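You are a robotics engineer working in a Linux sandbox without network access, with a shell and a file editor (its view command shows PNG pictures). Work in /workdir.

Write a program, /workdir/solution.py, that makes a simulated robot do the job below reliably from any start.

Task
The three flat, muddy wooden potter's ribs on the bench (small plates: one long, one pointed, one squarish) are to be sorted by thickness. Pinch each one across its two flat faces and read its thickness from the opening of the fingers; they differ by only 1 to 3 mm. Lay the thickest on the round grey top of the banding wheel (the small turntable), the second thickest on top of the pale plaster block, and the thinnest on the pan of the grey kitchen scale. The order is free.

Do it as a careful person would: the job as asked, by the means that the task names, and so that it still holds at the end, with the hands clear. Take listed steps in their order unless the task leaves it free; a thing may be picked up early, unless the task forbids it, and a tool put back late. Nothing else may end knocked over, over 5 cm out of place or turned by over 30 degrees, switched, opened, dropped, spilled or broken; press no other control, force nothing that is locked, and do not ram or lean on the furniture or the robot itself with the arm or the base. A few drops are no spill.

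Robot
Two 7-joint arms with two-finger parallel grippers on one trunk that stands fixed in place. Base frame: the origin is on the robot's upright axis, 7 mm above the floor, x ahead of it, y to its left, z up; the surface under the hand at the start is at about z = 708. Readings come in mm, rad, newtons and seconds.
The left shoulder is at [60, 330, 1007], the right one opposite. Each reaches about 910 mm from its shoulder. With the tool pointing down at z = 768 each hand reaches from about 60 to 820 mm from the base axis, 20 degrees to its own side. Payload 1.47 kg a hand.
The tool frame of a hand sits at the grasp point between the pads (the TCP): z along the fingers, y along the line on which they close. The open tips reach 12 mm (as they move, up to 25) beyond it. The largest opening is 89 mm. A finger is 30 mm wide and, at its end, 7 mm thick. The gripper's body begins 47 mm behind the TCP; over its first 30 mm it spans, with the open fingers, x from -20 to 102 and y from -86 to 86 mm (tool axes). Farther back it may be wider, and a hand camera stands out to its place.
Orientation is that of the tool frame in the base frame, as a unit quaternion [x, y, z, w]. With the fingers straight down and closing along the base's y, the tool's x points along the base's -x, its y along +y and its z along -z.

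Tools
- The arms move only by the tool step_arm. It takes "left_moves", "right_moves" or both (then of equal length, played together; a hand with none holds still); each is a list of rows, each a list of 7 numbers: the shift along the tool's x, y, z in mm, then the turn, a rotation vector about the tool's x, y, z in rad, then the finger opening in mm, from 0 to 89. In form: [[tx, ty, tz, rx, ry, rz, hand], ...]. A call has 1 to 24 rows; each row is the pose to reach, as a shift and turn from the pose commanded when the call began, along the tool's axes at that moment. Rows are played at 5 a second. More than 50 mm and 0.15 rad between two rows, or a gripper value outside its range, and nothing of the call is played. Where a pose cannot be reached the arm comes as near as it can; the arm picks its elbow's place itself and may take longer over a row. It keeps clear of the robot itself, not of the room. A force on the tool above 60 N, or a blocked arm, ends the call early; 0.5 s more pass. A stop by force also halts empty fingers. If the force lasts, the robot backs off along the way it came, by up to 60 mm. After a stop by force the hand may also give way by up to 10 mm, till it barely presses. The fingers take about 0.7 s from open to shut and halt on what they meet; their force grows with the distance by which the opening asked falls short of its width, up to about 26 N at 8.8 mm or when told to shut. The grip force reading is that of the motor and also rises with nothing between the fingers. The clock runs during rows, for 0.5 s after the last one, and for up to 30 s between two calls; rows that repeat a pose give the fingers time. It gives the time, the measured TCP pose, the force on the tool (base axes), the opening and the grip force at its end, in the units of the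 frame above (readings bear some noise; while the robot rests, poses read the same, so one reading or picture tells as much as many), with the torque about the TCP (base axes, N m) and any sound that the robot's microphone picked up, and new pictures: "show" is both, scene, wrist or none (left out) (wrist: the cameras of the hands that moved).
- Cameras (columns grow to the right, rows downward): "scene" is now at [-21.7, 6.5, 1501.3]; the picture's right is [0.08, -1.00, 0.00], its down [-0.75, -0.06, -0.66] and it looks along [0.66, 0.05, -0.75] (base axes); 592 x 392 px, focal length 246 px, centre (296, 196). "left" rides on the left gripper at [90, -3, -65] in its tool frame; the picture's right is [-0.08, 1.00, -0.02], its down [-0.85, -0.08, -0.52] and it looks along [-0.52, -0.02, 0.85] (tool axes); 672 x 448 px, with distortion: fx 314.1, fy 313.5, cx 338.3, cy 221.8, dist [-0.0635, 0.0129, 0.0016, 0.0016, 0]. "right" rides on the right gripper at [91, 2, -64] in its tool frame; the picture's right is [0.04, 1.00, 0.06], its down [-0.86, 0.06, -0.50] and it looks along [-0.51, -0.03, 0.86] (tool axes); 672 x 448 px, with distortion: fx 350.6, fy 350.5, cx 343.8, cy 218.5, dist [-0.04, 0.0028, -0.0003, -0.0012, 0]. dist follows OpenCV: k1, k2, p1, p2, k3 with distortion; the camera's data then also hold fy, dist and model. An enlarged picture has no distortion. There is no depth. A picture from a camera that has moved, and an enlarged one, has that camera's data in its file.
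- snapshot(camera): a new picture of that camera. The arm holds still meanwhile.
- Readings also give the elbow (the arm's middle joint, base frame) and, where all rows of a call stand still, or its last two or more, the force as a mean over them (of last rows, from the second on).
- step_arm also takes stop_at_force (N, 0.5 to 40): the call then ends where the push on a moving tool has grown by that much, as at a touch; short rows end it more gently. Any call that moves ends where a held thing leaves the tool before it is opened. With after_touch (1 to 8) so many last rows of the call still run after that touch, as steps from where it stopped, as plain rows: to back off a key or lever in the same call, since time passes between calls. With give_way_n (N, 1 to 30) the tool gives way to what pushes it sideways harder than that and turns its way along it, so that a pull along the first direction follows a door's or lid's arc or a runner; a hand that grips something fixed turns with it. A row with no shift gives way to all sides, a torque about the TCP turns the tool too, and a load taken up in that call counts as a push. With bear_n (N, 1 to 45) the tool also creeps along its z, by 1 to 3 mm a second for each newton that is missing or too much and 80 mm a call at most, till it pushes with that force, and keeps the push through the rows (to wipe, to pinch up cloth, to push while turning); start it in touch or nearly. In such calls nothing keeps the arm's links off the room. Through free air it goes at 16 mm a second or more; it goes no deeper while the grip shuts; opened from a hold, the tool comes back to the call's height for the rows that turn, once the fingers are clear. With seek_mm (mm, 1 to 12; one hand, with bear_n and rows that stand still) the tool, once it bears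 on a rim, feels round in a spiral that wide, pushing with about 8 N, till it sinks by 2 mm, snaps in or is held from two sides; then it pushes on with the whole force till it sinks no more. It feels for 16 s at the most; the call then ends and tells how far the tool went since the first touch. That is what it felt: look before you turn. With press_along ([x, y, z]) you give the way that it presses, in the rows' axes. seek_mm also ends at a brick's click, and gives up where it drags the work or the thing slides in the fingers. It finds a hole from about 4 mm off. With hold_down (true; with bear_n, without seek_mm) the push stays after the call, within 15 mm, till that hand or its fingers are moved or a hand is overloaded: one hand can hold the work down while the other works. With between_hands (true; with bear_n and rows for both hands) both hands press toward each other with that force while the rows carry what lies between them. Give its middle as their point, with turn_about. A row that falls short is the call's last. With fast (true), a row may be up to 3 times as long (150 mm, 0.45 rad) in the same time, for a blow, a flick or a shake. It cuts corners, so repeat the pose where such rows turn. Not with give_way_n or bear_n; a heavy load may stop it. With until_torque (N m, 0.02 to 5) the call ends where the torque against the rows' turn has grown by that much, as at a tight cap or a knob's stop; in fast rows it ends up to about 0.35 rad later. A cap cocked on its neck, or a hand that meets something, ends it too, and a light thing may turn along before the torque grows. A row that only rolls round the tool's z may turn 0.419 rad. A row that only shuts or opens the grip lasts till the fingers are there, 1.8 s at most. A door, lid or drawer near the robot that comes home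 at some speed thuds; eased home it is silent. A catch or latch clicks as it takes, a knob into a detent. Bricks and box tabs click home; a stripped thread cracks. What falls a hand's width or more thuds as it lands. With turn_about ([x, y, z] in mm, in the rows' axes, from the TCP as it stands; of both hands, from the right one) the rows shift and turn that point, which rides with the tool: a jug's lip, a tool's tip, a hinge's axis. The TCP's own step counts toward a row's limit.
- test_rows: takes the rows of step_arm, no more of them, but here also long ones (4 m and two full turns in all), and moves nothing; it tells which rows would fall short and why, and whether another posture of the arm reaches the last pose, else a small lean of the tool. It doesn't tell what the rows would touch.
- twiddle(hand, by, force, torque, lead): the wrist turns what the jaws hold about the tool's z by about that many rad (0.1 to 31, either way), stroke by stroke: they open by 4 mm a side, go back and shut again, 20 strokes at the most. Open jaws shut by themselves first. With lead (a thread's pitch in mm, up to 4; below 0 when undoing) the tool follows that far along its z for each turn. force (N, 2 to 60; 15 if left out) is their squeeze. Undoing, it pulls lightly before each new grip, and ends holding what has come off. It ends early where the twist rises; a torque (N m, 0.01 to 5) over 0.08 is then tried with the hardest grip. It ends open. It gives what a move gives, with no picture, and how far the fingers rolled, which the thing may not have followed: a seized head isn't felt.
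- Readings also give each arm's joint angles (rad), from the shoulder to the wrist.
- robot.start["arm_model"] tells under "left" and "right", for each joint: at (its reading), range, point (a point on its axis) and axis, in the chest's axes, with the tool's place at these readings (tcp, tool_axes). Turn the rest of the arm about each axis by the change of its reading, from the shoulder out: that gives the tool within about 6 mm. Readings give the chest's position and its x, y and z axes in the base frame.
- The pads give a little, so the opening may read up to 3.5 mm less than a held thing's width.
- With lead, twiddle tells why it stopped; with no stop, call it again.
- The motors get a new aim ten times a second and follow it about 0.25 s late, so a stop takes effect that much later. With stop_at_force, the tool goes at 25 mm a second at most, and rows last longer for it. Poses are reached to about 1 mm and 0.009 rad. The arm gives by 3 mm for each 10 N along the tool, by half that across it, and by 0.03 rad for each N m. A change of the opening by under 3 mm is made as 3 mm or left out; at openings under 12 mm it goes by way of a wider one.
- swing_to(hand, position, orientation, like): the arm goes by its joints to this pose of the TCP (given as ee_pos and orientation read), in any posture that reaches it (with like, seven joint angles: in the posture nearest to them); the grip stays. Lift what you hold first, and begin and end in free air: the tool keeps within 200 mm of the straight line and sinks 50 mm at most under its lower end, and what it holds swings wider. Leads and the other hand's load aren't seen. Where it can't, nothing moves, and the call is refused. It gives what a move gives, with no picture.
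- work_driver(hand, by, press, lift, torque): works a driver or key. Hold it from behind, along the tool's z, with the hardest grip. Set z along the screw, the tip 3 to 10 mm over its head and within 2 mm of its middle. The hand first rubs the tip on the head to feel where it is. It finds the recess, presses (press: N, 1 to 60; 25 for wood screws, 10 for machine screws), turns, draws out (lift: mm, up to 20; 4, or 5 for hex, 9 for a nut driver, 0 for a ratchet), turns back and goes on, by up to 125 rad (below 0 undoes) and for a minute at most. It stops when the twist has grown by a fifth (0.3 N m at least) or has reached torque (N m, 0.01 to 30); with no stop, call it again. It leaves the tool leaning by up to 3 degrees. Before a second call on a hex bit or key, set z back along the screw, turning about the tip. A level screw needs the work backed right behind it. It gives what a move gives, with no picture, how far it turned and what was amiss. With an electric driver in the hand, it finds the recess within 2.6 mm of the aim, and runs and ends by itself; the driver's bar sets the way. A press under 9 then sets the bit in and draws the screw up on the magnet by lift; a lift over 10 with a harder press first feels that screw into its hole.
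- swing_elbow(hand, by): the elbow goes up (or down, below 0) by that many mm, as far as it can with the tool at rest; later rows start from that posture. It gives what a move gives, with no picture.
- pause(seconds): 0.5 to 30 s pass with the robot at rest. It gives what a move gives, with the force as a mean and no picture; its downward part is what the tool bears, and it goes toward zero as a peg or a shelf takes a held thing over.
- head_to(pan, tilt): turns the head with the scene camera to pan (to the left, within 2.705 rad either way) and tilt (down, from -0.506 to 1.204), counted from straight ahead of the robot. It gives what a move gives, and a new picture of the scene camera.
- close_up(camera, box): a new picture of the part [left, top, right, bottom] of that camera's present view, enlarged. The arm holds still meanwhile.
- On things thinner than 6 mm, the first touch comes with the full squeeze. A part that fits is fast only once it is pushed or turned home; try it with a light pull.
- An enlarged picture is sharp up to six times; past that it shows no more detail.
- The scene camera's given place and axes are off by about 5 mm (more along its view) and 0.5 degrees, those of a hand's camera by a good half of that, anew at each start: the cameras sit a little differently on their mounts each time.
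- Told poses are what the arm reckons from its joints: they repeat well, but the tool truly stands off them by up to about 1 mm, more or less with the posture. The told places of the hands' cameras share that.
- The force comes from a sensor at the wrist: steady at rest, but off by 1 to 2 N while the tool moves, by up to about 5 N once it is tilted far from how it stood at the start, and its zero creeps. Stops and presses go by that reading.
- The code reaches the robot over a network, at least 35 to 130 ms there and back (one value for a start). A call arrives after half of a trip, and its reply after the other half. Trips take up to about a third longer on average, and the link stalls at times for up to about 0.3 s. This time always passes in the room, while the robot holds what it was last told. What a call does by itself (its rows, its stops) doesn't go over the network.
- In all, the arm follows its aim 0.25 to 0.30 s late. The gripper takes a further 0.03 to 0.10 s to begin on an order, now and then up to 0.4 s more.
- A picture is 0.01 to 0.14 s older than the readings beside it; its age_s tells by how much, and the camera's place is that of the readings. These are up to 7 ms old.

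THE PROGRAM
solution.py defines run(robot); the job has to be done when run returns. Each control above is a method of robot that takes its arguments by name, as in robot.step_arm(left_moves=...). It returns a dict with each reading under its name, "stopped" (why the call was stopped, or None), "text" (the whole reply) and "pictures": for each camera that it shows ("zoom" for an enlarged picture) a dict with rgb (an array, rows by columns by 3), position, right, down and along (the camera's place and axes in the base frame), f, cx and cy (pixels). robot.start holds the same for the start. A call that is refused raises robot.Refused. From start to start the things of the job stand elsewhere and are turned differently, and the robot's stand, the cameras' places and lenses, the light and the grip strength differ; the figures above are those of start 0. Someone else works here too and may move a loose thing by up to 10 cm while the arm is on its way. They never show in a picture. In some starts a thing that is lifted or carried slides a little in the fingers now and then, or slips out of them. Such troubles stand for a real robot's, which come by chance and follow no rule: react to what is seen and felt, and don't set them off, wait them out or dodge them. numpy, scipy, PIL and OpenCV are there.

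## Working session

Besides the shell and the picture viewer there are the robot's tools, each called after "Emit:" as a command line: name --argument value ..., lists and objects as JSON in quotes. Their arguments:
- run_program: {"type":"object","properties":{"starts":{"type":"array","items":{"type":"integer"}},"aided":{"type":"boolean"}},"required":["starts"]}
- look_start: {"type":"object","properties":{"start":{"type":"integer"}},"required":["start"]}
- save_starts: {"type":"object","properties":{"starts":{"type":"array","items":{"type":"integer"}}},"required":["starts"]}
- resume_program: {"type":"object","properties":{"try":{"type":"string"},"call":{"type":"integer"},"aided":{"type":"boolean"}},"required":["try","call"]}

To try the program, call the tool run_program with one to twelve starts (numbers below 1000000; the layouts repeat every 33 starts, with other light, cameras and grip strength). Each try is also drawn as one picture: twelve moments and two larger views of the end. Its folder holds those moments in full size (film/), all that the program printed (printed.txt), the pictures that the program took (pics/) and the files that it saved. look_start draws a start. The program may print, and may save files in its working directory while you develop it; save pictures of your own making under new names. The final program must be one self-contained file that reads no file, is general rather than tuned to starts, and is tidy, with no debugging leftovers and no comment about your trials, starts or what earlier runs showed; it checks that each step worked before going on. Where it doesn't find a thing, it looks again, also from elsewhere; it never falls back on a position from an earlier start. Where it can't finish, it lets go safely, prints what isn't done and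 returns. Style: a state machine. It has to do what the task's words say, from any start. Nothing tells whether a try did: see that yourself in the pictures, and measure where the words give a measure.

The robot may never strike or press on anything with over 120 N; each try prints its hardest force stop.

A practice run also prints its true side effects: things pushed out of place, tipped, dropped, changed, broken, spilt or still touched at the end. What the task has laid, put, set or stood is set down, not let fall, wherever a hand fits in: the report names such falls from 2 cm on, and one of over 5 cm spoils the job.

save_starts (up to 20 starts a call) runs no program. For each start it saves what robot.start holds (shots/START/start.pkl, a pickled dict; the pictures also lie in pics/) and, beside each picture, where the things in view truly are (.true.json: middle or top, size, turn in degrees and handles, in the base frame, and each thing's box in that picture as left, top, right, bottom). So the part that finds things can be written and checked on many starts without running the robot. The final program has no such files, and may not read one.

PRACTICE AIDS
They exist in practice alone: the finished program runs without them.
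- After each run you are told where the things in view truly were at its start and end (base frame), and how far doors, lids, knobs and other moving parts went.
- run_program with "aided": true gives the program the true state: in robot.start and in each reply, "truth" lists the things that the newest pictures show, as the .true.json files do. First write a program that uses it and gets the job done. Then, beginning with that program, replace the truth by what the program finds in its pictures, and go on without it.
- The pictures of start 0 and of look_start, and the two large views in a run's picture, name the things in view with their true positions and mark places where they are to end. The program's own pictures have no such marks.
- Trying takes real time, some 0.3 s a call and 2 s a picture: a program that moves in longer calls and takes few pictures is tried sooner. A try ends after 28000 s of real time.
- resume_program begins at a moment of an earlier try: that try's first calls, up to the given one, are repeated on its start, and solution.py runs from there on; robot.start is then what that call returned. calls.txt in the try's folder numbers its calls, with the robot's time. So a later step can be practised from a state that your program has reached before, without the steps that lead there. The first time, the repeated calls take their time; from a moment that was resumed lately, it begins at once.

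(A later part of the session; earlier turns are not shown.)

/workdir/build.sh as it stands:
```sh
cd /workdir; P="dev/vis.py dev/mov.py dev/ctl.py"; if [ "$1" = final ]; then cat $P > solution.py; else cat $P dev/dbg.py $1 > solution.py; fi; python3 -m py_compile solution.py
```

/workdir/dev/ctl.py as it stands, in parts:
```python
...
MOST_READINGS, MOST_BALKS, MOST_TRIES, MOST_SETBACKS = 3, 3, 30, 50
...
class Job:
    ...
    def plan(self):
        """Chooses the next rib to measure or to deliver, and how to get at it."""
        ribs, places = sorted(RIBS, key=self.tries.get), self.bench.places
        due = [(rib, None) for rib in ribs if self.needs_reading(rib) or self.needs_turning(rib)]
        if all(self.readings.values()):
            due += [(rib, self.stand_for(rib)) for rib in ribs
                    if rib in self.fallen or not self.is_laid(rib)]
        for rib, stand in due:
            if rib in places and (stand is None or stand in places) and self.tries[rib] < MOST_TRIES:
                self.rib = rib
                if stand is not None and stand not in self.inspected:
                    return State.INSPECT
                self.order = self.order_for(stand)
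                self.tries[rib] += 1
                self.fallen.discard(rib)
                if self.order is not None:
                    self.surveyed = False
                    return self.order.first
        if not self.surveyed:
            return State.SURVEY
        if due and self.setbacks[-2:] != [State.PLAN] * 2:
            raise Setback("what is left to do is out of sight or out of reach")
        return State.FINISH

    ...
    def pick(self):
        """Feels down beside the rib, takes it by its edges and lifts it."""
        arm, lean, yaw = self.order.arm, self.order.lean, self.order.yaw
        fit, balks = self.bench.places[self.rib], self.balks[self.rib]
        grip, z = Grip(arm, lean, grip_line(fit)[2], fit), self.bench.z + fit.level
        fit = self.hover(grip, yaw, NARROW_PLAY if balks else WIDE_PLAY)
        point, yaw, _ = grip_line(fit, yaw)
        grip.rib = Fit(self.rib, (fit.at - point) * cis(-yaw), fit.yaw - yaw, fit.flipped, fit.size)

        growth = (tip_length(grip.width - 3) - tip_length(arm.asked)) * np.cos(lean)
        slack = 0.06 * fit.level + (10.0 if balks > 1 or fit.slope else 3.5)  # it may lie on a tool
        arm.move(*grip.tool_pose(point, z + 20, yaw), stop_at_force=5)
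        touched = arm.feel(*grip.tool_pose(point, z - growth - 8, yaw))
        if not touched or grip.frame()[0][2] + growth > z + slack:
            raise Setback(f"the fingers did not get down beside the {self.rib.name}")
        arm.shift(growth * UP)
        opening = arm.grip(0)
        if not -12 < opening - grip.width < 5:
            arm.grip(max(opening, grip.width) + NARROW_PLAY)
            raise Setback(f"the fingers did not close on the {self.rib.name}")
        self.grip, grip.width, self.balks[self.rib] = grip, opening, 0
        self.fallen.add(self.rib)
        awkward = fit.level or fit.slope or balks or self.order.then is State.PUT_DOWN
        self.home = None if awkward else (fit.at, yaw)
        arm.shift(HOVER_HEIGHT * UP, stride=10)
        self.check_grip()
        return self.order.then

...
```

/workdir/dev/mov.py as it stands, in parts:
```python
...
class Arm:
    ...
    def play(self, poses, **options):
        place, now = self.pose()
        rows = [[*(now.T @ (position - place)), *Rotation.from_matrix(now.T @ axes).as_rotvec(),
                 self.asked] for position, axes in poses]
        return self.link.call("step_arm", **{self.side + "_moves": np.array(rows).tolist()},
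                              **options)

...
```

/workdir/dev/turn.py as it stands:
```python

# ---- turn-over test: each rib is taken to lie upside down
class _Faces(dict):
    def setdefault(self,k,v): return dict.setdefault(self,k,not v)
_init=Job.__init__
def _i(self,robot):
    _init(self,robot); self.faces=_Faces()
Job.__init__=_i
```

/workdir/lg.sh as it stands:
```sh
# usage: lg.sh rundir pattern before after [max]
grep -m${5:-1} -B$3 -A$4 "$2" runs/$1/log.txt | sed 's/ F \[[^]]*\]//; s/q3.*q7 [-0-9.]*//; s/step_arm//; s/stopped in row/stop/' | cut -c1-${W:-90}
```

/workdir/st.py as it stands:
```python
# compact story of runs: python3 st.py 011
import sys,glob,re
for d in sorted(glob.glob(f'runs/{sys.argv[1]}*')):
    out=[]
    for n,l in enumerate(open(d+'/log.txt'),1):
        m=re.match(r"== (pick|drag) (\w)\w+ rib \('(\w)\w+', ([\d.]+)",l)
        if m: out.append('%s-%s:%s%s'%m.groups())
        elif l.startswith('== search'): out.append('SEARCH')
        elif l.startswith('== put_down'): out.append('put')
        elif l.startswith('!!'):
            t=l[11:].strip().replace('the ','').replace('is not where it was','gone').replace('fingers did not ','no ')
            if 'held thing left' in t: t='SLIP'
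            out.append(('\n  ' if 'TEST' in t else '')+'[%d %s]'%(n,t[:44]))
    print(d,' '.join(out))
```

```bash
cd /workdir; python3 - <<'EOF'
def sub(s,a,b):
    assert s.count(a)==1,(s.count(a),a)
    return s.replace(a,b)
s=open('dev/ctl.py').read()
s=sub(s,'''        self.fallen.add(self.rib)
''','''        self.faces.setdefault(self.rib, fit.flipped)
        self.fallen.add(self.rib)
''')
s=sub(s,"if rib in places and (stand is None or stand in places) and self.tries[rib] < MOST_TRIES:","if rib in places and stand in (None, *places) and self.tries[rib] < MOST_TRIES:")
open('dev/ctl.py','w').write(s)
EOF
awk 'length>100{print FILENAME": "FNR}' dev/vis.py dev/mov.py dev/ctl.py; sh build.sh dev/turn.py
```

```text
(no output)
```

Emit:
run_program --starts '[0]' --aided true

```text
start 0: the program ran to its end; ended at 403 s after 228 calls; force stops 0; side effects: square rib tipped; pointed rib tipped; picture: runs/013_start0/film.png
truly, at the start (base frame, mm): long wooden rib middle [430.0, 351.0, 712.0], turned -147.0 degrees; banding wheel top [773.0, 221.0, 789.0], turned -73.0 degrees; pointed wooden rib middle [367.0, 208.0, 711.0], turned 128.0 degrees; plaster block middle [401.0, -246.0, 725.0], turned -170.0 degrees; square wooden rib middle [406.0, 21.0, 710.0], turned 43.0 degrees; kitchen scale pan top [701.0, -34.0, 726.0], turned -73.0 degrees; calliper leg middle [563.0, 271.0, 716.0], turned to 0.0 degrees (shut 0.0, open 70.0); lid callipers middle [607.0, 262.0, 711.0], turned -80.0 degrees; middle-sized clay ball middle [658.0, 440.0, 739.0]; banding wheel top middle [773.0, 221.0, 780.0], turned to -0.0 degrees (shut 0.0, open 360.0); kitchen scale tare button middle [618.0, -117.0, 727.0], slid to -0.0 (shut 0.0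, open 2.0); small clay ball middle [776.0, 416.0, 736.0]; banding wheel middle [773.0, 221.0, 733.0], turned -73.0 degrees
truly, at the end (base frame, mm): long wooden rib middle [773.0, 214.0, 793.0], turned -167.0 degrees; banding wheel top [773.0, 221.0, 789.0], turned -73.0 degrees; pointed wooden rib middle [396.0, -253.0, 745.0], turned -118.0 degrees; plaster block middle [401.0, -246.0, 725.0], turned -170.0 degrees; square wooden rib middle [705.0, -28.0, 728.0], turned 6.0 degrees; kitchen scale pan top [701.0, -34.0, 726.0], turned -73.0 degrees
truly, parts that move: calliper leg turns from 0 (shut) to 70 (open) degrees: 0 at the start, 0 to 0 on the way, 0 at the end; banding wheel top turns from 0 (shut) to 360 (open) degrees: -0 at the start, -0 to 0.7 on the way, 0.7 at the end; kitchen scale tare button slides from 0 (shut) to 2 (open) mm: -0 at the start, -0 to -0 on the way, -0 at the end; left cupboard door turns from 0 (shut) to 100 (open) degrees: 0 at the start, 0 to 0 on the way, 0 at the end; top bench drawer slides from 0 (shut) to 360 (open) mm: 0 at the start, 0 to 0 on the way, 0 at the end; middle bench drawer slides from 0 (shut) to 360 (open) mm: 0 at the start, 0 to 0 on the way, 0 at the end
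Across the long rib the fingers read 8.1 mm.
Across the pointed rib the fingers read 6.0 mm.
Across the squarish rib the fingers read 4.8 mm.
The long rib lies on the banding wheel.
The pointed rib lies on the plaster block.
The squarish rib lies on the kitchen scale.
```

```bash
cd /workdir; python3 st.py 013; sh lg.sh 013_start0 "== measure" 3 22; grep -E "again|TRUE long" runs/013_start0/log.txt | cut -c1-90 | grep -i long
```

```text
runs/013_start0 pick-l:l0.0 put pick-p:l0.0 put pick-s:l0.0 put pick-l:l0.1 pick-p:r0.0 pick-s:r0.0
  #33 69.6  r [458.0, -121.9, 799.1] op 26.0 g 0.2   
  #34 71.2  r [458.2, -122.7, 799.4] op 8.1 g 26.3   
     TRUE long w [459.0, -86.0, 769.0] -117.0 39
== measure long rib ('left', 0.0) bench 707.3 cpu 9
  #35 72.6  l [460.3, -74.6, 786.7] op 44.9 g 0.0   
  #36 73.9 pause r [458.1, -122.6, 799.3] op 8.1 g 26.0   
  #37 75.0 pause r [458.1, -122.6, 799.3] op 8.1 g 25.9   
  #38 76.0 pause r [458.1, -122.6, 799.3] op 8.1 g 26.0   
  #39 77.2  l [460.0, -36.0, 831.9] op 44.9 g 0.1   
  #40 81.1  r [458.3, -122.9, 798.9] op 8.1 g 25.8   
     TRUE long w [458.0, -86.0, 768.0] -90.0 90
  #41 85.2  r [457.9, -122.8, 799.3] op 8.1 g 25.6   
     TRUE long w [458.0, -87.0, 768.0] -64.0 140
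  #42 86.6  l [455.7, -36.2, 832.3] op 52.9 g 0.0   
     TRUE long w [459.0, -86.0, 769.0] -64.0 140
  #43 89.8  l [456.8, -76.2, 784.5] op 52.9 g 0.0   
  #44 90.6  l [456.6, -77.4, 783.6] op 52.9 g 0.1   
  #45 92.2  l [456.4, -77.3, 783.6] op 32.9 g 25.7   
  #46 93.9  r [458.0, -122.6, 799.5] op 26.0 g 0.1   
  #47 96.1  r [456.3, -236.9, 896.3] op 26.0 g 0.0   
  #48 100.2 swing_to r [280.1, -569.6, 1022.7] op 26.0 g 0.0   
     TRUE long w [459.0, -87.0, 768.0] -64.0 139
== put_down long rib ('left', 0.0) bench 707.3 cpu 9
  #49 101.1  l [456.7, -77.4, 783.3] op 32.9 g 25.7   
     TRUE long w [459.0, -86.0, 768.0] -64.0 139
  #50 105.1  l [456.0, -92.8, 769.2] op 32.9 g 25.8   
     TRUE long w [430.0, 351.0, 712.0] -147.0 0
    again long (427.7,348.5) yaw-147 sz1.03 lv0 s0.92 slope 0.00 d 6.2
    again long (428.4,348.4) yaw-147 sz1.03 lv0 s0.88 slope 0.00 d 0.7
     TRUE long w [429.0, 352.0, 712.0] -146.0 0
     TRUE long w [429.0, 352.0, 737.0] -146.0 0
     TRUE long w [429.0, 352.0, 750.0] -146.0 0
     TRUE long w [426.0, 348.0, 750.0] -62.0 0
     TRUE long w [459.0, -87.0, 749.0] -111.0 0
     TRUE long w [459.0, -85.0, 769.0] -117.0 40
     TRUE long w [459.0, -86.0, 769.0] -117.0 40
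     TRUE long w [459.0, -86.0, 769.0] -117.0 39
     TRUE long w [458.0, -86.0, 768.0] -90.0 90
     TRUE long w [458.0, -87.0, 768.0] -64.0 140
     TRUE long w [459.0, -86.0, 769.0] -64.0 140
     TRUE long w [459.0, -87.0, 768.0] -64.0 139
     TRUE long w [459.0, -86.0, 768.0] -64.0 139
     TRUE long w [460.0, -94.0, 752.0] -155.0 180
     TRUE long w [433.0, 352.0, 751.0] -105.0 179
     TRUE long w [431.0, 351.0, 729.0] -105.0 179
     TRUE long w [432.0, 351.0, 715.0] -105.0 179
     TRUE long w [432.0, 352.0, 712.0] -105.0 180
    again long (425.7,352.5) yaw-105F sz1.03 lv0 s0.87 slope 0.00 d 5.0
    again long (426.2,352.8) yaw-106F sz1.02 lv0 s0.85 slope 0.00 d 0.5
     TRUE long w [429.0, 353.0, 712.0] -106.0 180
     TRUE long w [428.0, 353.0, 737.0] -106.0 180
     TRUE long w [428.0, 354.0, 812.0] -106.0 180
     TRUE long w [428.0, 351.0, 813.0] -154.0 180
     TRUE long w [773.0, 214.0, 815.0] -167.0 179
     TRUE long w [773.0, 214.0, 814.0] -167.0 179
     TRUE long w [771.0, 214.0, 808.0] -167.0 180
     TRUE long w [773.0, 214.0, 793.0] -167.0 180
```

View /workdir/runs/013_start0/film.png

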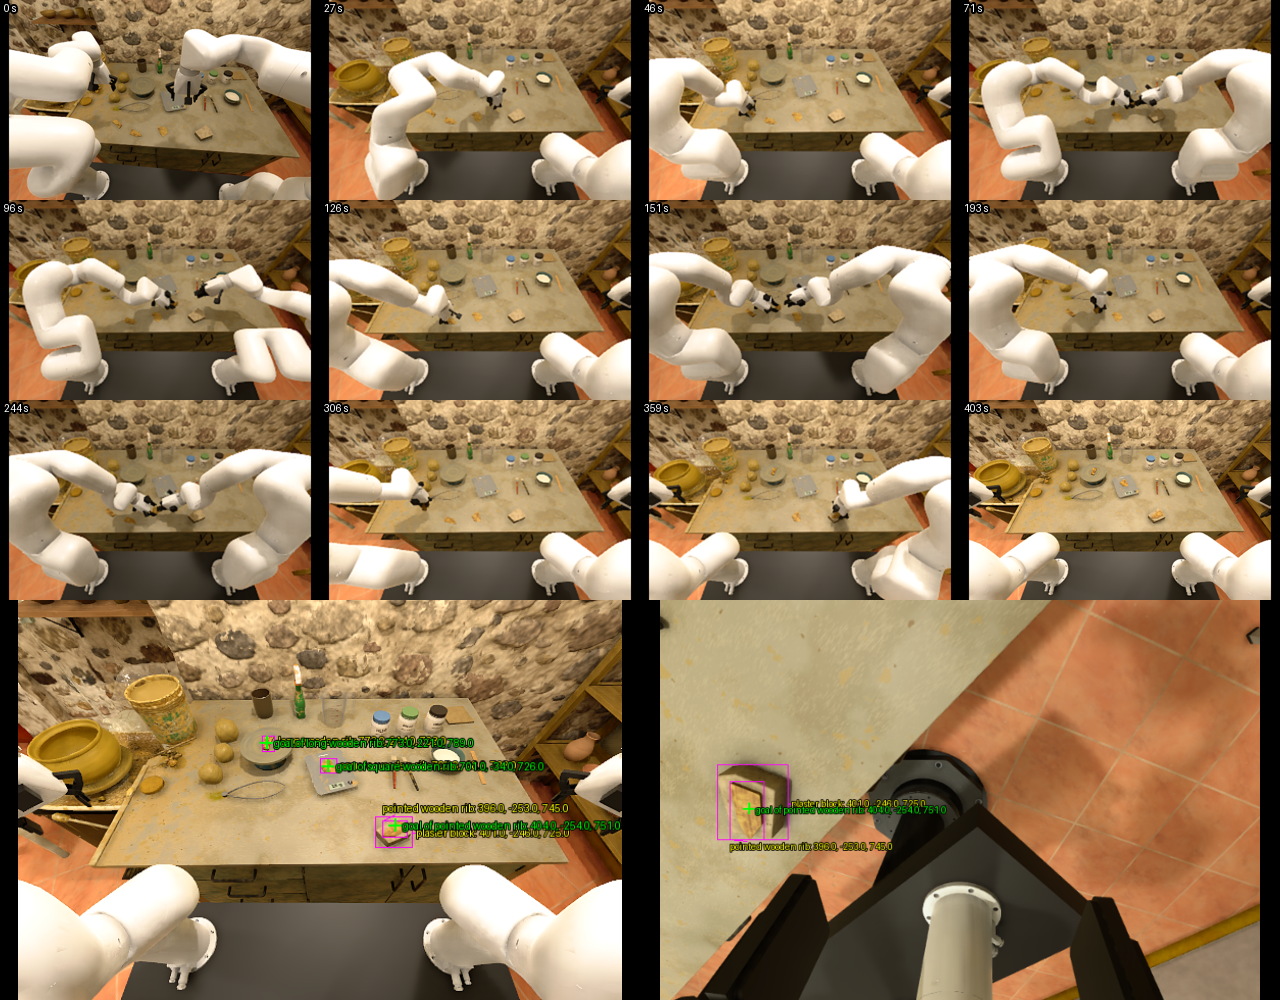

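```bash
cd /workdir; sh build.sh dev/stress.py
```

```text
(no output)
```

Emit:
run_program --starts '[10,3]' --aided true

```text
start 10: the program ran to its end; ended at 1141 s after 620 calls; force stops 0; side effects: none; picture: runs/014_start10/film.png
truly, at the start (base frame, mm): long wooden rib middle [479.0, 107.0, 713.0], turned -119.0 degrees; banding wheel top [742.0, 142.0, 790.0], turned -92.0 degrees; pointed wooden rib middle [383.0, 11.0, 712.0], turned -95.0 degrees; plaster block middle [313.0, -192.0, 726.0], turned -26.0 degrees; square wooden rib middle [299.0, -57.0, 712.0], turned -66.0 degrees; kitchen scale pan top [673.0, -229.0, 727.0], turned -87.0 degrees; kitchen scale tare button middle [571.0, -289.0, 729.0], slid to -0.0 (shut 0.0, open 2.0); kitchen scale middle [655.0, -230.0, 718.0], turned -87.0 degrees; red glaze brush middle [618.0, -377.0, 716.0], turned 11.0 degrees; calliper leg middle [554.0, 0.0, 718.0], turned to 0.0 degrees (shut 0.0, open 70.0); middle-sized clay ball middle [630.0, 370.0, 740.0]; lid callipers middle [567.0, -42.0, 712.0], turned -140.0 degrees; banding wheel top middle [742.0, 142.0, 782.0], turned to -0.0 degrees (shut 0.0, open 360.0); black slip brush middle [622.0, -438.0, 716.0], turned 5.0 degrees; banding wheel middle [742.0, 142.0, 734.0], turned -92.0 degrees; small clay ball middle [747.0, 342.0, 737.0]
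truly, at the end (base frame, mm): long wooden rib middle [747.0, 143.0, 794.0], turned 144.0 degrees; banding wheel top [744.0, 142.0, 790.0], turned -110.0 degrees; pointed wooden rib middle [321.0, -192.0, 746.0], turned -37.0 degrees; plaster block middle [313.0, -192.0, 726.0], turned -26.0 degrees; square wooden rib middle [672.0, -224.0, 730.0], turned -150.0 degrees; kitchen scale pan top [673.0, -229.0, 727.0], turned -87.0 degrees; wet clay dab middle [560.0, 670.0, 722.0]; muddy round sponge middle [591.0, 599.0, 721.0]
truly, parts that move: kitchen scale tare button slides from 0 (shut) to 2 (open) mm: -0 at the start, -0 to -0 on the way, -0 at the end; calliper leg turns from 0 (shut) to 70 (open) degrees: 0 at the start, 0 to 0 on the way, 0 at the end; banding wheel top turns from 0 (shut) to 360 (open) degrees: -0 at the start, -17.9 to 1.4 on the way, -17.9 at the end; top bench drawer slides from 0 (shut) to 360 (open) mm: 0 at the start, 0 to 0 on the way, 0 at the end; middle bench drawer slides from 0 (shut) to 360 (open) mm: 0 at the start, 0 to 0 on the way, 0 at the end; left cupboard door turns from 0 (shut) to 100 (open) degrees: 0 at the start, 0 to 0 on the way, 0 at the end

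start 3: the program ran to its end; ended at 2372 s after 1289 calls; force stops 0; side effects: pointed rib tipped; picture: runs/014_start3/film.png
truly, at the start (base frame, mm): long wooden rib middle [413.0, 395.0, 710.0], turned -120.0 degrees; banding wheel top [709.0, 190.0, 787.0], turned -91.0 degrees; pointed wooden rib middle [329.0, 245.0, 709.0], turned 97.0 degrees; plaster block middle [630.0, -215.0, 723.0], turned -59.0 degrees; square wooden rib middle [300.0, 94.0, 709.0], turned 12.0 degrees; kitchen scale pan top [653.0, -15.0, 724.0], turned -67.0 degrees; middle-sized clay ball middle [580.0, 411.0, 737.0]; kitchen scale tare button middle [579.0, -106.0, 726.0], slid to -0.0 (shut 0.0, open 2.0); calliper leg middle [489.0, 261.0, 715.0], turned to 0.0 degrees (shut 0.0, open 70.0); lid callipers middle [521.0, 231.0, 709.0], turned -111.0 degrees; kitchen scale middle [637.0, -22.0, 715.0], turned -67.0 degrees; small clay ball middle [700.0, 396.0, 734.0]; muddy round sponge middle [516.0, 634.0, 718.0]; banding wheel top middle [709.0, 190.0, 779.0], turned to -0.0 degrees (shut 0.0, open 360.0); small clay lump middle [635.0, 600.0, 720.0]; dry clay scrap middle [631.0, 625.0, 712.0], turned -112.0 degrees
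truly, at the end (base frame, mm): long wooden rib middle [711.0, 193.0, 791.0], turned 146.0 degrees; banding wheel top [709.0, 190.0, 787.0], turned -91.0 degrees; pointed wooden rib middle [634.0, -217.0, 743.0], turned 172.0 degrees; plaster block middle [630.0, -215.0, 723.0], turned -59.0 degrees; square wooden rib middle [660.0, -19.0, 727.0], turned -9.0 degrees; kitchen scale pan top [653.0, -15.0, 724.0], turned -67.0 degrees; wet clay dab middle [478.0, 701.0, 719.0]; muddy round sponge middle [516.0, 634.0, 718.0]; middle-sized clay ball middle [580.0, 411.0, 737.0]
truly, parts that move: kitchen scale tare button slides from 0 (shut) to 2 (open) mm: -0 at the start, -0 to -0 on the way, -0 at the end; calliper leg turns from 0 (shut) to 70 (open) degrees: 0 at the start, 0 to 3.5 on the way, 3.4 at the end; banding wheel top turns from 0 (shut) to 360 (open) degrees: -0 at the start, -0 to 0.2 on the way, 0.2 at the end; top bench drawer slides from 0 (shut) to 360 (open) mm: 0 at the start, 0 to 0 on the way, 0 at the end; left cupboard door turns from 0 (shut) to 100 (open) degrees: 0 at the start, 0 to 0 on the way, 0 at the end; middle bench drawer slides from 0 (shut) to 360 (open) mm: 0 at the start, 0 to 0 on the way, 0 at the end
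```

```bash
cd /workdir; python3 st.py 014
```

```text
runs/014_start10 pick-l:l0.1 pick-l:l0.0 [123 right hand fell short of its aim] pick-p:r0.0 drag-p:r0.0 drag-p:r0.0 drag-p:r0.0 drag-p:r0.0 drag-p:r0.0 pick-p:l0.0 put pick-s:r0.0 pick-s:r0.0 [496 no get down beside squarish rib] pick-l:l0.1 pick-s:r0.0 drag-s:r0.0 pick-s:r0.0 pick-s:r0.0 pick-p:r0.0 pick-p:l0.0 put pick-p:r0.0 pick-p:r0.0 drag-l:l0.0 pick-l:l0.0 pick-l:l0.1
runs/014_start3 pick-l:l0.0 pick-p:r0.0 pick-p:l0.0 [133 pointed rib gone] SEARCH pick-p:l0.0 [166 pointed rib gone] pick-p:l0.0 [193 pointed rib gone] SEARCH pick-s:r0.0 pick-p:l0.0 [279 pointed rib gone] SEARCH drag-l:l0.3 pick-p:l0.0 [353 pointed rib gone] SEARCH drag-s:l0.0 pick-p:l0.0 [425 pointed rib gone] SEARCH pick-l:l0.2 pick-p:l0.0 [512 pointed rib gone] pick-p:l0.0 [538 pointed rib gone] SEARCH pick-s:r0.0 drag-l:l0.0 drag-s:l0.0 pick-l:l0.0 SEARCH drag-s:r0.0 pick-l:l0.0 [826 no get down beside long rib] SEARCH pick-l:l0.0 [894 no get down beside long rib] pick-l:l0.0 [944 long rib gone] SEARCH drag-l:r0.0 [979 long rib gone] SEARCH drag-s:r0.0 SEARCH drag-s:r0.0 SEARCH drag-s:r0.0 drag-s:r0.0 SEARCH pick-l:l0.0 [1213 no close on long rib] SEARCH drag-l:l0.0 SEARCH drag-s:r0.0 drag-s:r0.0 SEARCH pick-l:l0.0 [1406 long rib gone] drag-l:r0.0 [1434 long rib gone] SEARCH drag-s:r0.0 drag-s:r0.0 SEARCH pick-l:l0.0 [1564 long rib gone] SEARCH drag-l:r0.0 [1599 long rib gone] SEARCH drag-s:r0.0 drag-s:r0.0 SEARCH pick-l:l0.0 [1724 long rib gone] SEARCH drag-s:r0.0 pick-l:l0.0 pick-p:r0.0 [1869 pointed rib gone] drag-s:r0.0 pick-p:l0.0 [1949 pointed rib gone] drag-s:r0.0 drag-p:r0.0 SEARCH drag-s:r0.0 pick-p:l0.0 [2114 pointed rib gone] SEARCH drag-s:r0.0 pick-p:l0.0 [2198 pointed rib gone] SEARCH drag-s:r0.0 pick-p:l0.0 [2281 pointed rib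 gone] drag-s:r0.0 SEARCH pick-s:r0.2 pick-p:l0.0 [2427 pointed rib gone] pick-s:r0.0 [2480 no close on squarish rib] drag-p:r0.0 pick-s:r0.0 [2578 no close on squarish rib] drag-p:r0.0 pick-s:r0.0 [2667 no close on squarish rib] pick-p:r0.0 drag-s:l0.0 drag-p:r0.0 pick-s:l0.0 [2865 no close on squarish rib] [2870 left hand fell short of its aim] pick-p:r0.0 pick-s:l0.0 pick-p:r0.2
```

```bash
cd /workdir; f() { sed -n "$2p" runs/$1/log.txt | sed 's/ F \[[^]]*\]//; s/q3.*q7 [-0-9.]*//; s/step_arm//; s/stopped in row/stop/' | cut -c1-${W:-110}; }; W=330 f 014_start3 100,135 | grep -v "find v" | cut -c1-330; f 014_start3 125,133; echo; f 014_start10 100,124
```

```text
  #54 98.4  r [536.5, -193.1, 783.9] op 38.8 g 27.8   
     TRUE pointe [534.0, -193.0, 762.0] 88.0 0
  #55 99.8  r [612.1, -174.0, 785.2] op 38.8 g 27.9   
     TRUE pointe [610.0, -174.0, 764.0] 87.0 0
  #56 101.2  r [611.7, -174.2, 785.0] op 48.4 g 0.0   
     TRUE pointe [593.0, -153.0, 719.0] -11.0 155
PRINT DELIVER: TEST point edge -9
== recover pointed rib ('right', 0.0) bench 706.8 cpu 18
  #57 102.2 pause r [611.7, -174.2, 785.0] op 48.4 g 0.1   
  #58 103.4  r [611.9, -174.7, 824.5] op 48.4 g 0.1   
  #59 104.5  r [612.0, -175.4, 878.6] op 48.4 g 0.0   
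== survey pointed rib ('right', 0.0) bench 706.8 cpu 18
  #60 106.8 swing_to r [279.7, -570.0, 1022.1] op 48.4 g 0.1   
  #61 107.8 head_to r [280.4, -569.9, 1022.0] op 48.4 g 0.1   
   places ['bandi(705.3,185.9) yaw-1 sz0.99 lv0 s1.00', 'kitch(652.9,-15.9) yaw24 sz1.01 lv0 s0.74', 'plast(634.0,-214.9) yaw-59 sz1.01 lv0 s0.71', 'squar(297.5,91.7) yaw12 sz1.00 lv0 s0.87', 'long (591.5,102.6) yaw142 sz1.04 lv0 s0.83', 'point(489.3,356.3) yaw-137F sz0.91 lv0 s0.54']
== plan pointed rib ('right', 0.0) bench 706.8 cpu 27
== pick pointed rib ('left', 0.0) bench 706.8 cpu 27
  #66 119.1  l [279.5, 569.8, 1021.8] op 88.3 g 0.1   
  #67 121.8 swing_to l [488.6, 355.9, 851.7] op 88.3 g 0.1   
    again point(489.0,372.0) yaw-137F sz1.09 lv0 s0.34 slope 0.00 d 15.7
!! SETBACK the pointed rib is not where it was
PRINT PICK: the pointed rib is not where it was
== recover pointed rib ('left', 0.0) bench 706.8 cpu 28
   places ['bandi(705.3,185.9) yaw-1 sz0.99 lv0 s1.00', 'kitch(652.9,-15.9) yaw24 sz1.01 lv0 s0.74', 'plast(63
== plan pointed rib ('right', 0.0) bench 706.8 cpu 27
== pick pointed rib ('left', 0.0) bench 706.8 cpu 27
  #66 119.1  l [279.5, 569.8, 1021.8] op 88.3 g 0.1   
  #67 121.8 swing_to l [488.6, 355.9, 851.7] op 88.3 g 0.1   
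    find v11 r60 point(529.7,304.4) yaw-152F sz0.91 lv0 s0.34 next 0.34 
    find v11 r60 point(515.1,299.3) yaw-18F sz1.02 lv0 s0.39 next 0.37 
    again point(489.0,372.0) yaw-137F sz1.09 lv0 s0.34 slope 0.00 d 15.7
!! SETBACK the pointed rib is not where it was

  #54 108.3  l [386.0, 135.3, 772.4] op 33.9 g 25.0   
     TRUE long w [384.0, 145.0, 751.0] 110.0 180
  #55 110.6  l [385.1, 150.4, 789.3] op 33.9 g 24.3   
     TRUE long w [383.0, 144.0, 767.0] 115.0 140
  #56 113.0 swing_to r [381.5, -11.6, 899.5] op 88.8 g 0.0   
  #57 115.0  r [382.4, 51.8, 843.2] op 25.9 g 0.1   
     TRUE long w [384.0, 144.0, 767.0] 115.0 140
     TRUE long w [383.0, 144.0, 767.0] 115.0 140
    find v9 r30 long (-3.7,2.8) yaw20F sz1.05 lv0 s0.73 next 0.41 
  #59 116.2  r [381.4, 64.8, 835.0] op 25.9 g 0.1   
  #60 119.4  r [381.1, 102.2, 801.1] op 25.9 g 0.0   
  #61 121.1  r [381.1, 102.1, 801.6] op 8.0 g 25.2   
     TRUE long w [383.0, 143.0, 767.0] 115.0 140
== measure long rib ('left', 0.0) bench 709.7 cpu 18
  #62 122.6  l [385.4, 150.4, 788.9] op 45.6 g 0.0   
  #63 123.7 pause r [381.3, 101.6, 801.7] op 8.0 g 24.7   
  #64 124.9 pause r [381.3, 101.6, 801.8] op 8.0 g 25.0   
  #65 126.0 pause r [381.3, 101.6, 801.8] op 8.0 g 25.1   
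  #66 127.3  l [385.0, 189.0, 834.6] op 45.6 g 0.1   
  #67 131.1  r [381.3, 101.8, 801.5] op 8.0 g 24.6   
     TRUE long w [382.0, 144.0, 768.0] 89.0 90
  #68 134.5  r [381.0, 102.0, 802.5] op 8.0 g 24.8   
     TRUE long w [379.0, 144.0, 769.0] 64.0 45
!! SETBACK the right hand fell short of its aim
PRINT MEASURE: the right hand fell short of its aim
```

```bash
cd /workdir; grep -nE "^== drag|TRUE point" runs/014_start10/log.txt | sed -n 1,34p | cut -c1-80; cat dev/rv.py
```

```text
4:     TRUE pointe [383.0, 11.0, 712.0] -95.0 0
171:     TRUE pointe [383.0, 11.0, 713.0] -95.0 0
173:     TRUE pointe [383.0, 11.0, 738.0] -95.0 0
174:     TRUE pointe [383.0, 11.0, 737.0] -95.0 0
177:     TRUE pointe [383.0, 11.0, 767.0] -95.0 0
179:     TRUE pointe [384.0, 10.0, 766.0] -71.0 0
181:     TRUE pointe [329.0, -117.0, 766.0] -80.0 0
183:     TRUE pointe [310.0, -97.0, 717.0] 143.0 174
205:== drag pointed rib ('right', 0.0) bench 709.7 cpu 35
214:     TRUE pointe [310.0, -97.0, 717.0] 143.0 180
216:     TRUE pointe [335.0, -96.0, 716.0] 145.0 172
219:     TRUE pointe [335.0, -96.0, 716.0] 145.0 170
237:== drag pointed rib ('right', 0.0) bench 709.7 cpu 44
246:     TRUE pointe [335.0, -96.0, 716.0] 145.0 171
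248:     TRUE pointe [339.0, -98.0, 715.0] 150.0 171
268:== drag pointed rib ('right', 0.0) bench 709.7 cpu 53
277:     TRUE pointe [339.0, -98.0, 715.0] 150.0 172
279:     TRUE pointe [343.0, -99.0, 715.0] 151.0 172
299:== drag pointed rib ('right', 0.0) bench 709.7 cpu 63
308:     TRUE pointe [344.0, -99.0, 715.0] 151.0 173
310:     TRUE pointe [347.0, -99.0, 712.0] 153.0 180
330:== drag pointed rib ('right', 0.0) bench 709.7 cpu 72
339:     TRUE pointe [391.0, -97.0, 712.0] 153.0 180
341:     TRUE pointe [392.0, -98.0, 712.0] 153.0 180
372:     TRUE pointe [391.0, -96.0, 713.0] 150.0 180
374:     TRUE pointe [391.0, -95.0, 737.0] 150.0 180
378:     TRUE pointe [391.0, -95.0, 766.0] 150.0 180
380:     TRUE pointe [387.0, -92.0, 766.0] -162.0 180
382:     TRUE pointe [402.0, 21.0, 766.0] -152.0 180
384:     TRUE pointe [400.0, 21.0, 767.0] -158.0 140
386:     TRUE pointe [401.0, 21.0, 767.0] -158.0 140
399:     TRUE pointe [395.0, 25.0, 772.0] -90.0 90
401:     TRUE pointe [389.0, 20.0, 766.0] -22.0 40
413:     TRUE pointe [395.0, 18.0, 768.0] -76.0 0
# replay helpers for views.pkl
import pickle,sys,glob
from vis import *
SH={s.name:s for s in RIBS+STANDS}
def load(d): return pickle.load(open(glob.glob(f'/workdir/runs/{d}/views.pkl')[0],'rb'))
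def pics(r): return [{**p,'rgb':cv2.imdecode(p['rgb'],1)} for p in r['pics']]
def view(r): return View(pics(r),*r['args'])
def img(V,r):
    origin=r['args'][3]; axes=r['args'][4] if len(r['args'])>4 else np.eye(3)
    out=np.zeros((*V.grid.shape,3),np.uint8); best=np.zeros(V.grid.shape)
    for p in pics(r):
        px=project(p,origin+lifted(V.grid,0)@axes.T).astype(np.float32); m=np.minimum(px,p['rgb'].shape[1::-1]-px).min(-1); u=m>best
        out[u]=cv2.remap(p['rgb'],px-.5,None,cv2.INTER_LINEAR)[u]; best[u]=m[u]
    return out
def draw(im,V,f,col=(255,0,0),k=1):
    p=(V.foot+(f.outline()-V.foot)*V.spread(f.level+f.shape.height)-V.low)/V.step
    cv2.polylines(im,[(np.c_[p.real+.5,p.imag+.5]*k*16-8).astype(np.int32)],True,col,1,cv2.LINE_AA,4)
def fs(f): return '%s(%.1f,%.1f) yaw%.0f%s sz%.2f lv%.0f s%.2f'%(f.shape.name[:5],f.at.real,f.at.imag,np.degrees(wrap(f.yaw)),'F' if f.flipped else '',f.size,f.level,f.score)
def refind(V,q):
    n,m,rad,lv,like,_=q
    return V.find(SH[n],m,rad,lv,like and Fit(SH[n],*like))
if __name__=='__main__':
    # usage: rv.py run:view ...  -> /workdir/a.png (picture | plane with fit)
    rows=[]
    for a in sys.argv[1:]:
        d,i=a.split(':'); r=load(d)[int(i)]; V=view(r); im=img(V,r)
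        for q in r['finds']:
            if q[5] and q[5][0][5]>.25: draw(im,V,Fit(SH[q[0]],*q[5][0]),(0,0,255))
        im=im.transpose(1,0,2)[::-1,::-1]; H=330 if len(sys.argv)>2 else 700
        p=pics(r)[0]['rgb']
        rows.append(np.hstack([cv2.resize(p,(H*3//2,H),interpolation=cv2.INTER_AREA),cv2.resize(im,(H,H),interpolation=cv2.INTER_AREA)]) if len(r['pics'])==1 or len(sys.argv)>2 else im)
    if len(rows)>2:
        if len(rows)%2: rows.append(rows[0]*0)
        rows=[np.hstack(rows[i:i+2]) for i in range(0,len(rows),2)]
    cv2.imwrite('/workdir/a.png',np.vstack(rows)[...,::-1])
```

```bash
cd /workdir; cat > ln.sh <<'EOF'
# usage: ln.sh rundir from,to
sed -n "$2p" runs/$1/log.txt | grep -v -e "find v" -e PRINT -e places | sed 's/q3 [-0-9.]* //; s/step_arm//; s/stopped in row/stop/' | cut -c1-${W:-130}
EOF
sh ln.sh 014_start10 237,250; sh ln.sh 014_start10 117,123; echo; grep -nE "^== drag squ|TRUE squ|^== pick squ" runs/014_start3/log.txt | cut -c1-62 | sed -n 8,60p
```

```text
== drag pointed rib ('right', 0.0) bench 709.7 cpu 44
  #124 239.4  r [280.3, -570.4, 1021.8] op 88.3 F [-0.2, 0.4, -0.6] g 0.1 q7 0.01  
  #125 242.1 swing_to r [336.3, -92.5, 853.7] op 88.3 F [-0.3, 0.2, -0.3] g 0.0 q7 -0.01  
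    again point(336.0,-97.2) yaw146F sz1.04 lv0 s0.67 slope 0.00 d 4.2
  #127 244.9  r [336.9, -92.9, 854.2] op 0.0 F [-0.3, 0.3, -0.4] g 20.1 q7 -0.01  
  #128 249.4  r [335.9, -97.8, 759.1] op 0.0 F [-0.4, 0.4, -0.4] g 20.5 q7 -0.01  
  #129 251.8  r [335.7, -97.0, 743.2] op 0.0 F [-0.4, 0.2, 0.0] g 19.9 q7 -0.00 stop 9 (right hand): the force on the tool changed
     TRUE pointe [335.0, -96.0, 716.0] 145.0 171
  #130 256.3  r [380.2, -101.7, 737.3] op 0.0 F [-0.3, 0.3, -0.3] g 20.6 q7 -0.08  
     TRUE pointe [339.0, -98.0, 715.0] 150.0 171
     TRUE square [303.0, -55.0, 712.0] -65.0 0
  #131 257.7  r [380.4, -101.6, 762.3] op 0.0 F [-0.1, 0.4, -0.4] g 20.4 q7 -0.08  
  #65 126.0 pause r [381.3, 101.6, 801.8] op 8.0 F [-1.5, 0.0, -1.2] g 25.1 q7 -0.89  
  #66 127.3  l [385.0, 189.0, 834.6] op 45.6 F [-0.5, -0.6, 0.4] g 0.1 q7 0.92  
  #67 131.1  r [381.3, 101.8, 801.5] op 8.0 F [-1.3, 0.0, -0.9] g 24.6 q7 -2.46  
     TRUE long w [382.0, 144.0, 768.0] 89.0 90
  #68 134.5  r [381.0, 102.0, 802.5] op 8.0 F [-1.6, -0.2, -1.4] g 24.8 q7 -3.06  
     TRUE long w [379.0, 144.0, 769.0] 64.0 45
!! SETBACK the right hand fell short of its aim

250:     TRUE square [536.0, 68.0, 709.0] 19.0 0
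388:== drag squarish rib ('left', 0.0) bench 706.8 cpu 96
397:     TRUE square [494.0, 64.0, 709.0] 19.0 0
399:     TRUE square [491.0, 65.0, 709.0] 19.0 0
574:== pick squarish rib ('right', 0.0) bench 706.8 cpu 145
591:     TRUE square [490.0, 64.0, 734.0] 19.0 0
595:     TRUE square [490.0, 64.0, 746.0] 19.0 0
598:     TRUE square [478.0, 59.0, 747.0] -106.0 0
600:     TRUE square [508.0, -19.0, 747.0] -115.0 0
602:     TRUE square [491.0, -19.0, 718.0] -110.0 22
672:== drag squarish rib ('left', 0.0) bench 706.8 cpu 165
682:     TRUE square [491.0, -19.0, 718.0] -110.0 21
685:     TRUE square [489.0, -20.0, 718.0] -108.0 21
687:     TRUE square [489.0, -21.0, 718.0] -108.0 21
778:== drag squarish rib ('right', 0.0) bench 706.8 cpu 185
786:     TRUE square [489.0, -21.0, 718.0] -108.0 20
788:     TRUE square [487.0, -22.0, 717.0] -107.0 20
1018:== drag squarish rib ('right', 0.0) bench 706.8 cpu 241
1026:     TRUE square [487.0, -22.0, 717.0] -107.0 19
1029:     TRUE square [487.0, -22.0, 717.0] -107.0 20
1066:== drag squarish rib ('right', 0.0) bench 706.8 cpu 253
1074:     TRUE square [487.0, -22.0, 717.0] -107.0 19
1076:     TRUE square [486.0, -22.0, 717.0] -107.0 19
1114:== drag squarish rib ('right', 0.0) bench 706.8 cpu 264
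1154:== drag squarish rib ('right', 0.0) bench 706.8 cpu 274
1162:     TRUE square [485.0, -22.0, 717.0] -107.0 19
1314:== drag squarish rib ('right', 0.0) bench 706.8 cpu 308
1322:     TRUE square [484.0, -23.0, 717.0] -107.0 18
1356:== drag squarish rib ('right', 0.0) bench 706.8 cpu 319
1366:     TRUE square [483.0, -23.0, 717.0] -107.0 18
1474:== drag squarish rib ('right', 0.0) bench 706.8 cpu 349
1483:     TRUE square [482.0, -24.0, 717.0] -107.0 18
1514:== drag squarish rib ('right', 0.0) bench 706.8 cpu 359
1522:     TRUE square [482.0, -24.0, 716.0] -107.0 18
1525:     TRUE square [482.0, -24.0, 717.0] -107.0 18
1638:== drag squarish rib ('right', 0.0) bench 706.8 cpu 391
1646:     TRUE square [481.0, -24.0, 716.0] -107.0 17
1648:     TRUE square [480.0, -24.0, 716.0] -107.0 17
1676:== drag squarish rib ('right', 0.0) bench 706.8 cpu 401
1777:== drag squarish rib ('right', 0.0) bench 706.8 cpu 426
1786:     TRUE square [479.0, -25.0, 716.0] -107.0 17
1904:== drag squarish rib ('right', 0.0) bench 706.8 cpu 451
1984:== drag squarish rib ('right', 0.0) bench 706.8 cpu 470
2070:== drag squarish rib ('right', 0.0) bench 706.8 cpu 491
2152:== drag squarish rib ('right', 0.0) bench 706.8 cpu 511
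2160:     TRUE square [478.0, -25.0, 716.0] -107.0 16
2162:     TRUE square [477.0, -25.0, 716.0] -107.0 16
2236:== drag squarish rib ('right', 0.0) bench 706.8 cpu 533
2244:     TRUE square [477.0, -26.0, 716.0] -107.0 16
2312:== drag squarish rib ('right', 0.0) bench 706.8 cpu 554
2322:     TRUE square [476.0, -26.0, 716.0] -107.0 16
2365:== pick squarish rib ('right', 0.2) bench 706.8 cpu 566
2379:     TRUE square [477.0, -26.0, 741.0] -107.0 16
```

```bash
cd /workdir
n=$(grep -n "^== drag long" runs/014_start10/log.txt | cut -d: -f1); grep -n "TRUE long" runs/014_start10/log.txt | awk -F: -v n=$n '$1>n-700 && $1<n+40' | tail -6; sh ln.sh 014_start10 $n,$((n+9)) | cut -c1-90; echo; grep -nE "TRUE long|SETBACK.*long|again long" runs/014_start3/log.txt | awk -F: '$1>600 && $1<1830' | cut -c1-95; echo;  sh ln.sh 014_start3 2462,2480 | cut -c1-100; sh ln.sh 014_start3 2858,2872 | cut -c1-100
```

```text
542:     TRUE long w [383.0, 137.0, 815.0] 77.0 0
544:     TRUE long w [385.0, 145.0, 815.0] 166.0 0
546:     TRUE long w [603.0, 80.0, 813.0] 171.0 0
548:     TRUE long w [611.0, 99.0, 713.0] 175.0 0
1098:     TRUE long w [608.0, 99.0, 713.0] 175.0 0
1100:     TRUE long w [606.0, 100.0, 713.0] 175.0 0
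== drag long rib ('left', 0.0) bench 709.7 cpu 179
  #548 1019.6 swing_to l [581.7, 114.2, 853.4] op 88.8 F [0.2, 0.4, 0.4] g 0.0 q7 -0.70  
    again long (615.2,102.7) yaw176 sz1.06 lv0 s0.90 slope 0.00 d 35.7
  #550 1022.4  l [582.2, 114.6, 853.8] op 0.0 F [0.3, 0.5, 0.4] g 20.0 q7 -0.69  
  #551 1027.3  l [614.5, 100.7, 761.6] op 0.0 F [-2.0, -0.4, 4.3] g 21.0 q7 -0.69  
  #552 1028.4  l [614.6, 100.4, 761.5] op 0.0 F [-1.7, -0.1, 1.8] g 20.5 q7 -0.69 stop 2 (
  #553 1032.7  l [572.0, 109.3, 741.3] op 0.0 F [1.7, 0.0, 4.7] g 18.8 q7 -0.68  
     TRUE long w [608.0, 99.0, 713.0] 175.0 0

634:    again long (556.5,70.7) yaw8 sz1.04 lv0 s0.85 slope 0.00 d 3.1
639:     TRUE long w [563.0, 113.0, 710.0] 7.0 0
641:     TRUE long w [562.0, 114.0, 710.0] 7.0 0
716:    again long (559.6,113.4) yaw7 sz1.04 lv0 s0.84 slope 0.00 d 1.3
720:    again long (559.8,114.2) yaw8 sz1.04 lv0 s0.82 slope 0.00 d 0.8
725:     TRUE long w [562.0, 114.0, 711.0] 7.0 0
727:     TRUE long w [561.0, 115.0, 735.0] 8.0 0
730:     TRUE long w [561.0, 114.0, 811.0] 8.0 0
732:     TRUE long w [558.0, 119.0, 811.0] 141.0 0
734:     TRUE long w [557.0, 118.0, 812.0] -175.0 0
736:     TRUE long w [494.0, 303.0, 812.0] -155.0 1
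738:     TRUE long w [481.0, 319.0, 710.0] -137.0 0
818:    again long (482.8,319.4) yaw-137 sz1.06 lv0 s0.72 slope 0.00 d 4.9
823:    again long (483.0,318.6) yaw-137 sz1.06 lv0 s0.55 slope 0.00 d 0.8
826:!! SETBACK the fingers did not get down beside the long rib
886:    again long (483.1,319.3) yaw-137 sz1.05 lv0 s0.72 slope 0.00 d 4.7
891:    again long (483.0,318.3) yaw-137 sz1.05 lv0 s0.56 slope 0.00 d 1.0
894:!! SETBACK the fingers did not get down beside the long rib
943:    again long (484.4,318.4) yaw-137 sz1.06 lv0 s0.64 slope 0.00 d 3.3
944:!! SETBACK the long rib is not where it was
978:    again long (587.2,-150.8) yaw72F sz0.91 lv0 s0.42 slope 0.00 d 13.6
979:!! SETBACK the long rib is not where it was
1202:    again long (483.1,319.1) yaw-137 sz1.05 lv0 s0.75 slope 0.00 d 4.3
1207:    again long (482.8,318.4) yaw-137 sz1.04 lv0 s0.58 slope 0.00 d 0.7
1213:!! SETBACK the fingers did not close on the long rib
1271:    again long (484.1,319.7) yaw-137 sz1.05 lv0 s0.76 slope 0.00 d 6.0
1276:     TRUE long w [445.0, 344.0, 710.0] -137.0 0
1405:    again long (448.3,343.7) yaw-137 sz1.06 lv0 s0.66 slope 0.00 d 5.1
1406:!! SETBACK the long rib is not where it was
1433:    again long (595.7,-158.1) yaw55F sz0.93 lv0 s0.38 slope 0.00 d 5.8
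1434:!! SETBACK the long rib is not where it was
1563:    again long (448.1,343.7) yaw-137 sz1.05 lv0 s0.65 slope 0.00 d 5.0
1564:!! SETBACK the long rib is not where it was
1598:    again long (586.3,-152.5) yaw71F sz0.93 lv0 s0.44 slope 0.00 d 14.4
1599:!! SETBACK the long rib is not where it was
1723:    again long (448.0,343.7) yaw-137 sz1.05 lv0 s0.66 slope 0.00 d 5.0
1724:!! SETBACK the long rib is not where it was
1815:    again long (446.9,345.2) yaw-137 sz1.06 lv0 s0.75 slope 0.00 d 6.4
1820:    again long (446.4,344.0) yaw-137 sz1.05 lv0 s0.72 slope 0.00 d 1.3
1825:     TRUE long w [445.0, 344.0, 711.0] -136.0 0
1827:     TRUE long w [445.0, 344.0, 736.0] -136.0 0

== pick squarish rib ('right', 0.0) bench 706.8 cpu 587
  #1019 1905.3 swing_to r [511.7, 208.2, 847.7] op 88.7 F [0.2, 0.8, 0.5] g 0.0 q7 0.26  
    again squar(514.4,210.7) yaw-124 sz1.00 lv0 s0.80 slope 0.00 d 4.8
  #1021 1906.8  r [513.2, 212.6, 798.0] op 76.9 F [-0.2, 0.4, 0.0] g 0.1 q7 0.26  
  #1022 1909.2  r [513.4, 212.8, 753.7] op 76.9 F [0.2, 1.2, 0.1] g 0.0 q7 0.27  
    again squar(515.3,212.0) yaw-124 sz0.99 lv0 s0.88 slope 0.12 d 1.5
  #1024 1911.6  r [513.6, 213.7, 748.2] op 76.9 F [-0.2, 0.4, 0.4] g 0.3 q7 0.27  
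  #1025 1914.4  r [513.7, 214.0, 728.7] op 76.9 F [0.3, 0.3, 1.1] g 0.0 q7 0.27 stop 11 (right hand)
     TRUE square [507.0, 209.0, 711.0] -123.0 6
  #1026 1915.1  r [513.3, 213.7, 733.4] op 76.9 F [-0.1, 0.5, 0.1] g 0.0 q7 0.27  
     TRUE square [506.0, 209.0, 712.0] -124.0 6
  #1027 1917.1  r [513.8, 215.8, 740.6] op 0.0 F [-0.9, 0.8, 7.0] g 20.8 q7 0.27  
     TRUE square [499.0, 222.0, 712.0] -122.0 5
  #1028 1919.3  r [513.6, 216.1, 740.3] op 66.7 F [-0.4, 0.6, 0.4] g 0.2 q7 0.27  
     TRUE square [508.0, 209.0, 711.0] -124.0 6
!! SETBACK the fingers did not close on the squarish rib
  #1189 2222.1  l [539.5, 223.5, 731.1] op 68.8 F [0.0, 0.0, 1.6] g 0.1 q7 -2.17 stop 9 (left hand):
     TRUE square [536.0, 222.0, 711.0] -117.0 5
  #1190 2222.8  l [539.1, 223.3, 733.4] op 68.8 F [-0.1, -0.1, 1.0] g 0.0 q7 -2.17  
  #1191 2224.6  l [547.2, 218.0, 747.2] op 21.7 F [4.5, -5.9, 20.0] g 27.3 q7 -2.16  
     TRUE square [533.0, 228.0, 718.0] -119.0 19
  #1192 2227.3  l [548.9, 218.3, 752.2] op 67.9 F [-0.1, -0.2, 1.4] g 0.1 q7 -2.15  
     TRUE square [533.0, 227.0, 711.0] -125.0 5
!! SETBACK the fingers did not close on the squarish rib
== recover squarish rib ('left', 0.0) bench 706.8 cpu 667
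  #1193 2228.3 pause r [279.9, -570.1, 1021.9] op 88.7 F [-0.1, 0.5, 0.0] g 0.0 q7 0.01  
  #1194 2229.5  l [538.9, 223.8, 773.6] op 67.9 F [-0.1, 0.1, 1.0] g 0.1 q7 -2.18  
!! SETBACK the left hand fell short of its aim
== recover squarish rib ('left', 0.0) bench 706.8 cpu 667
```

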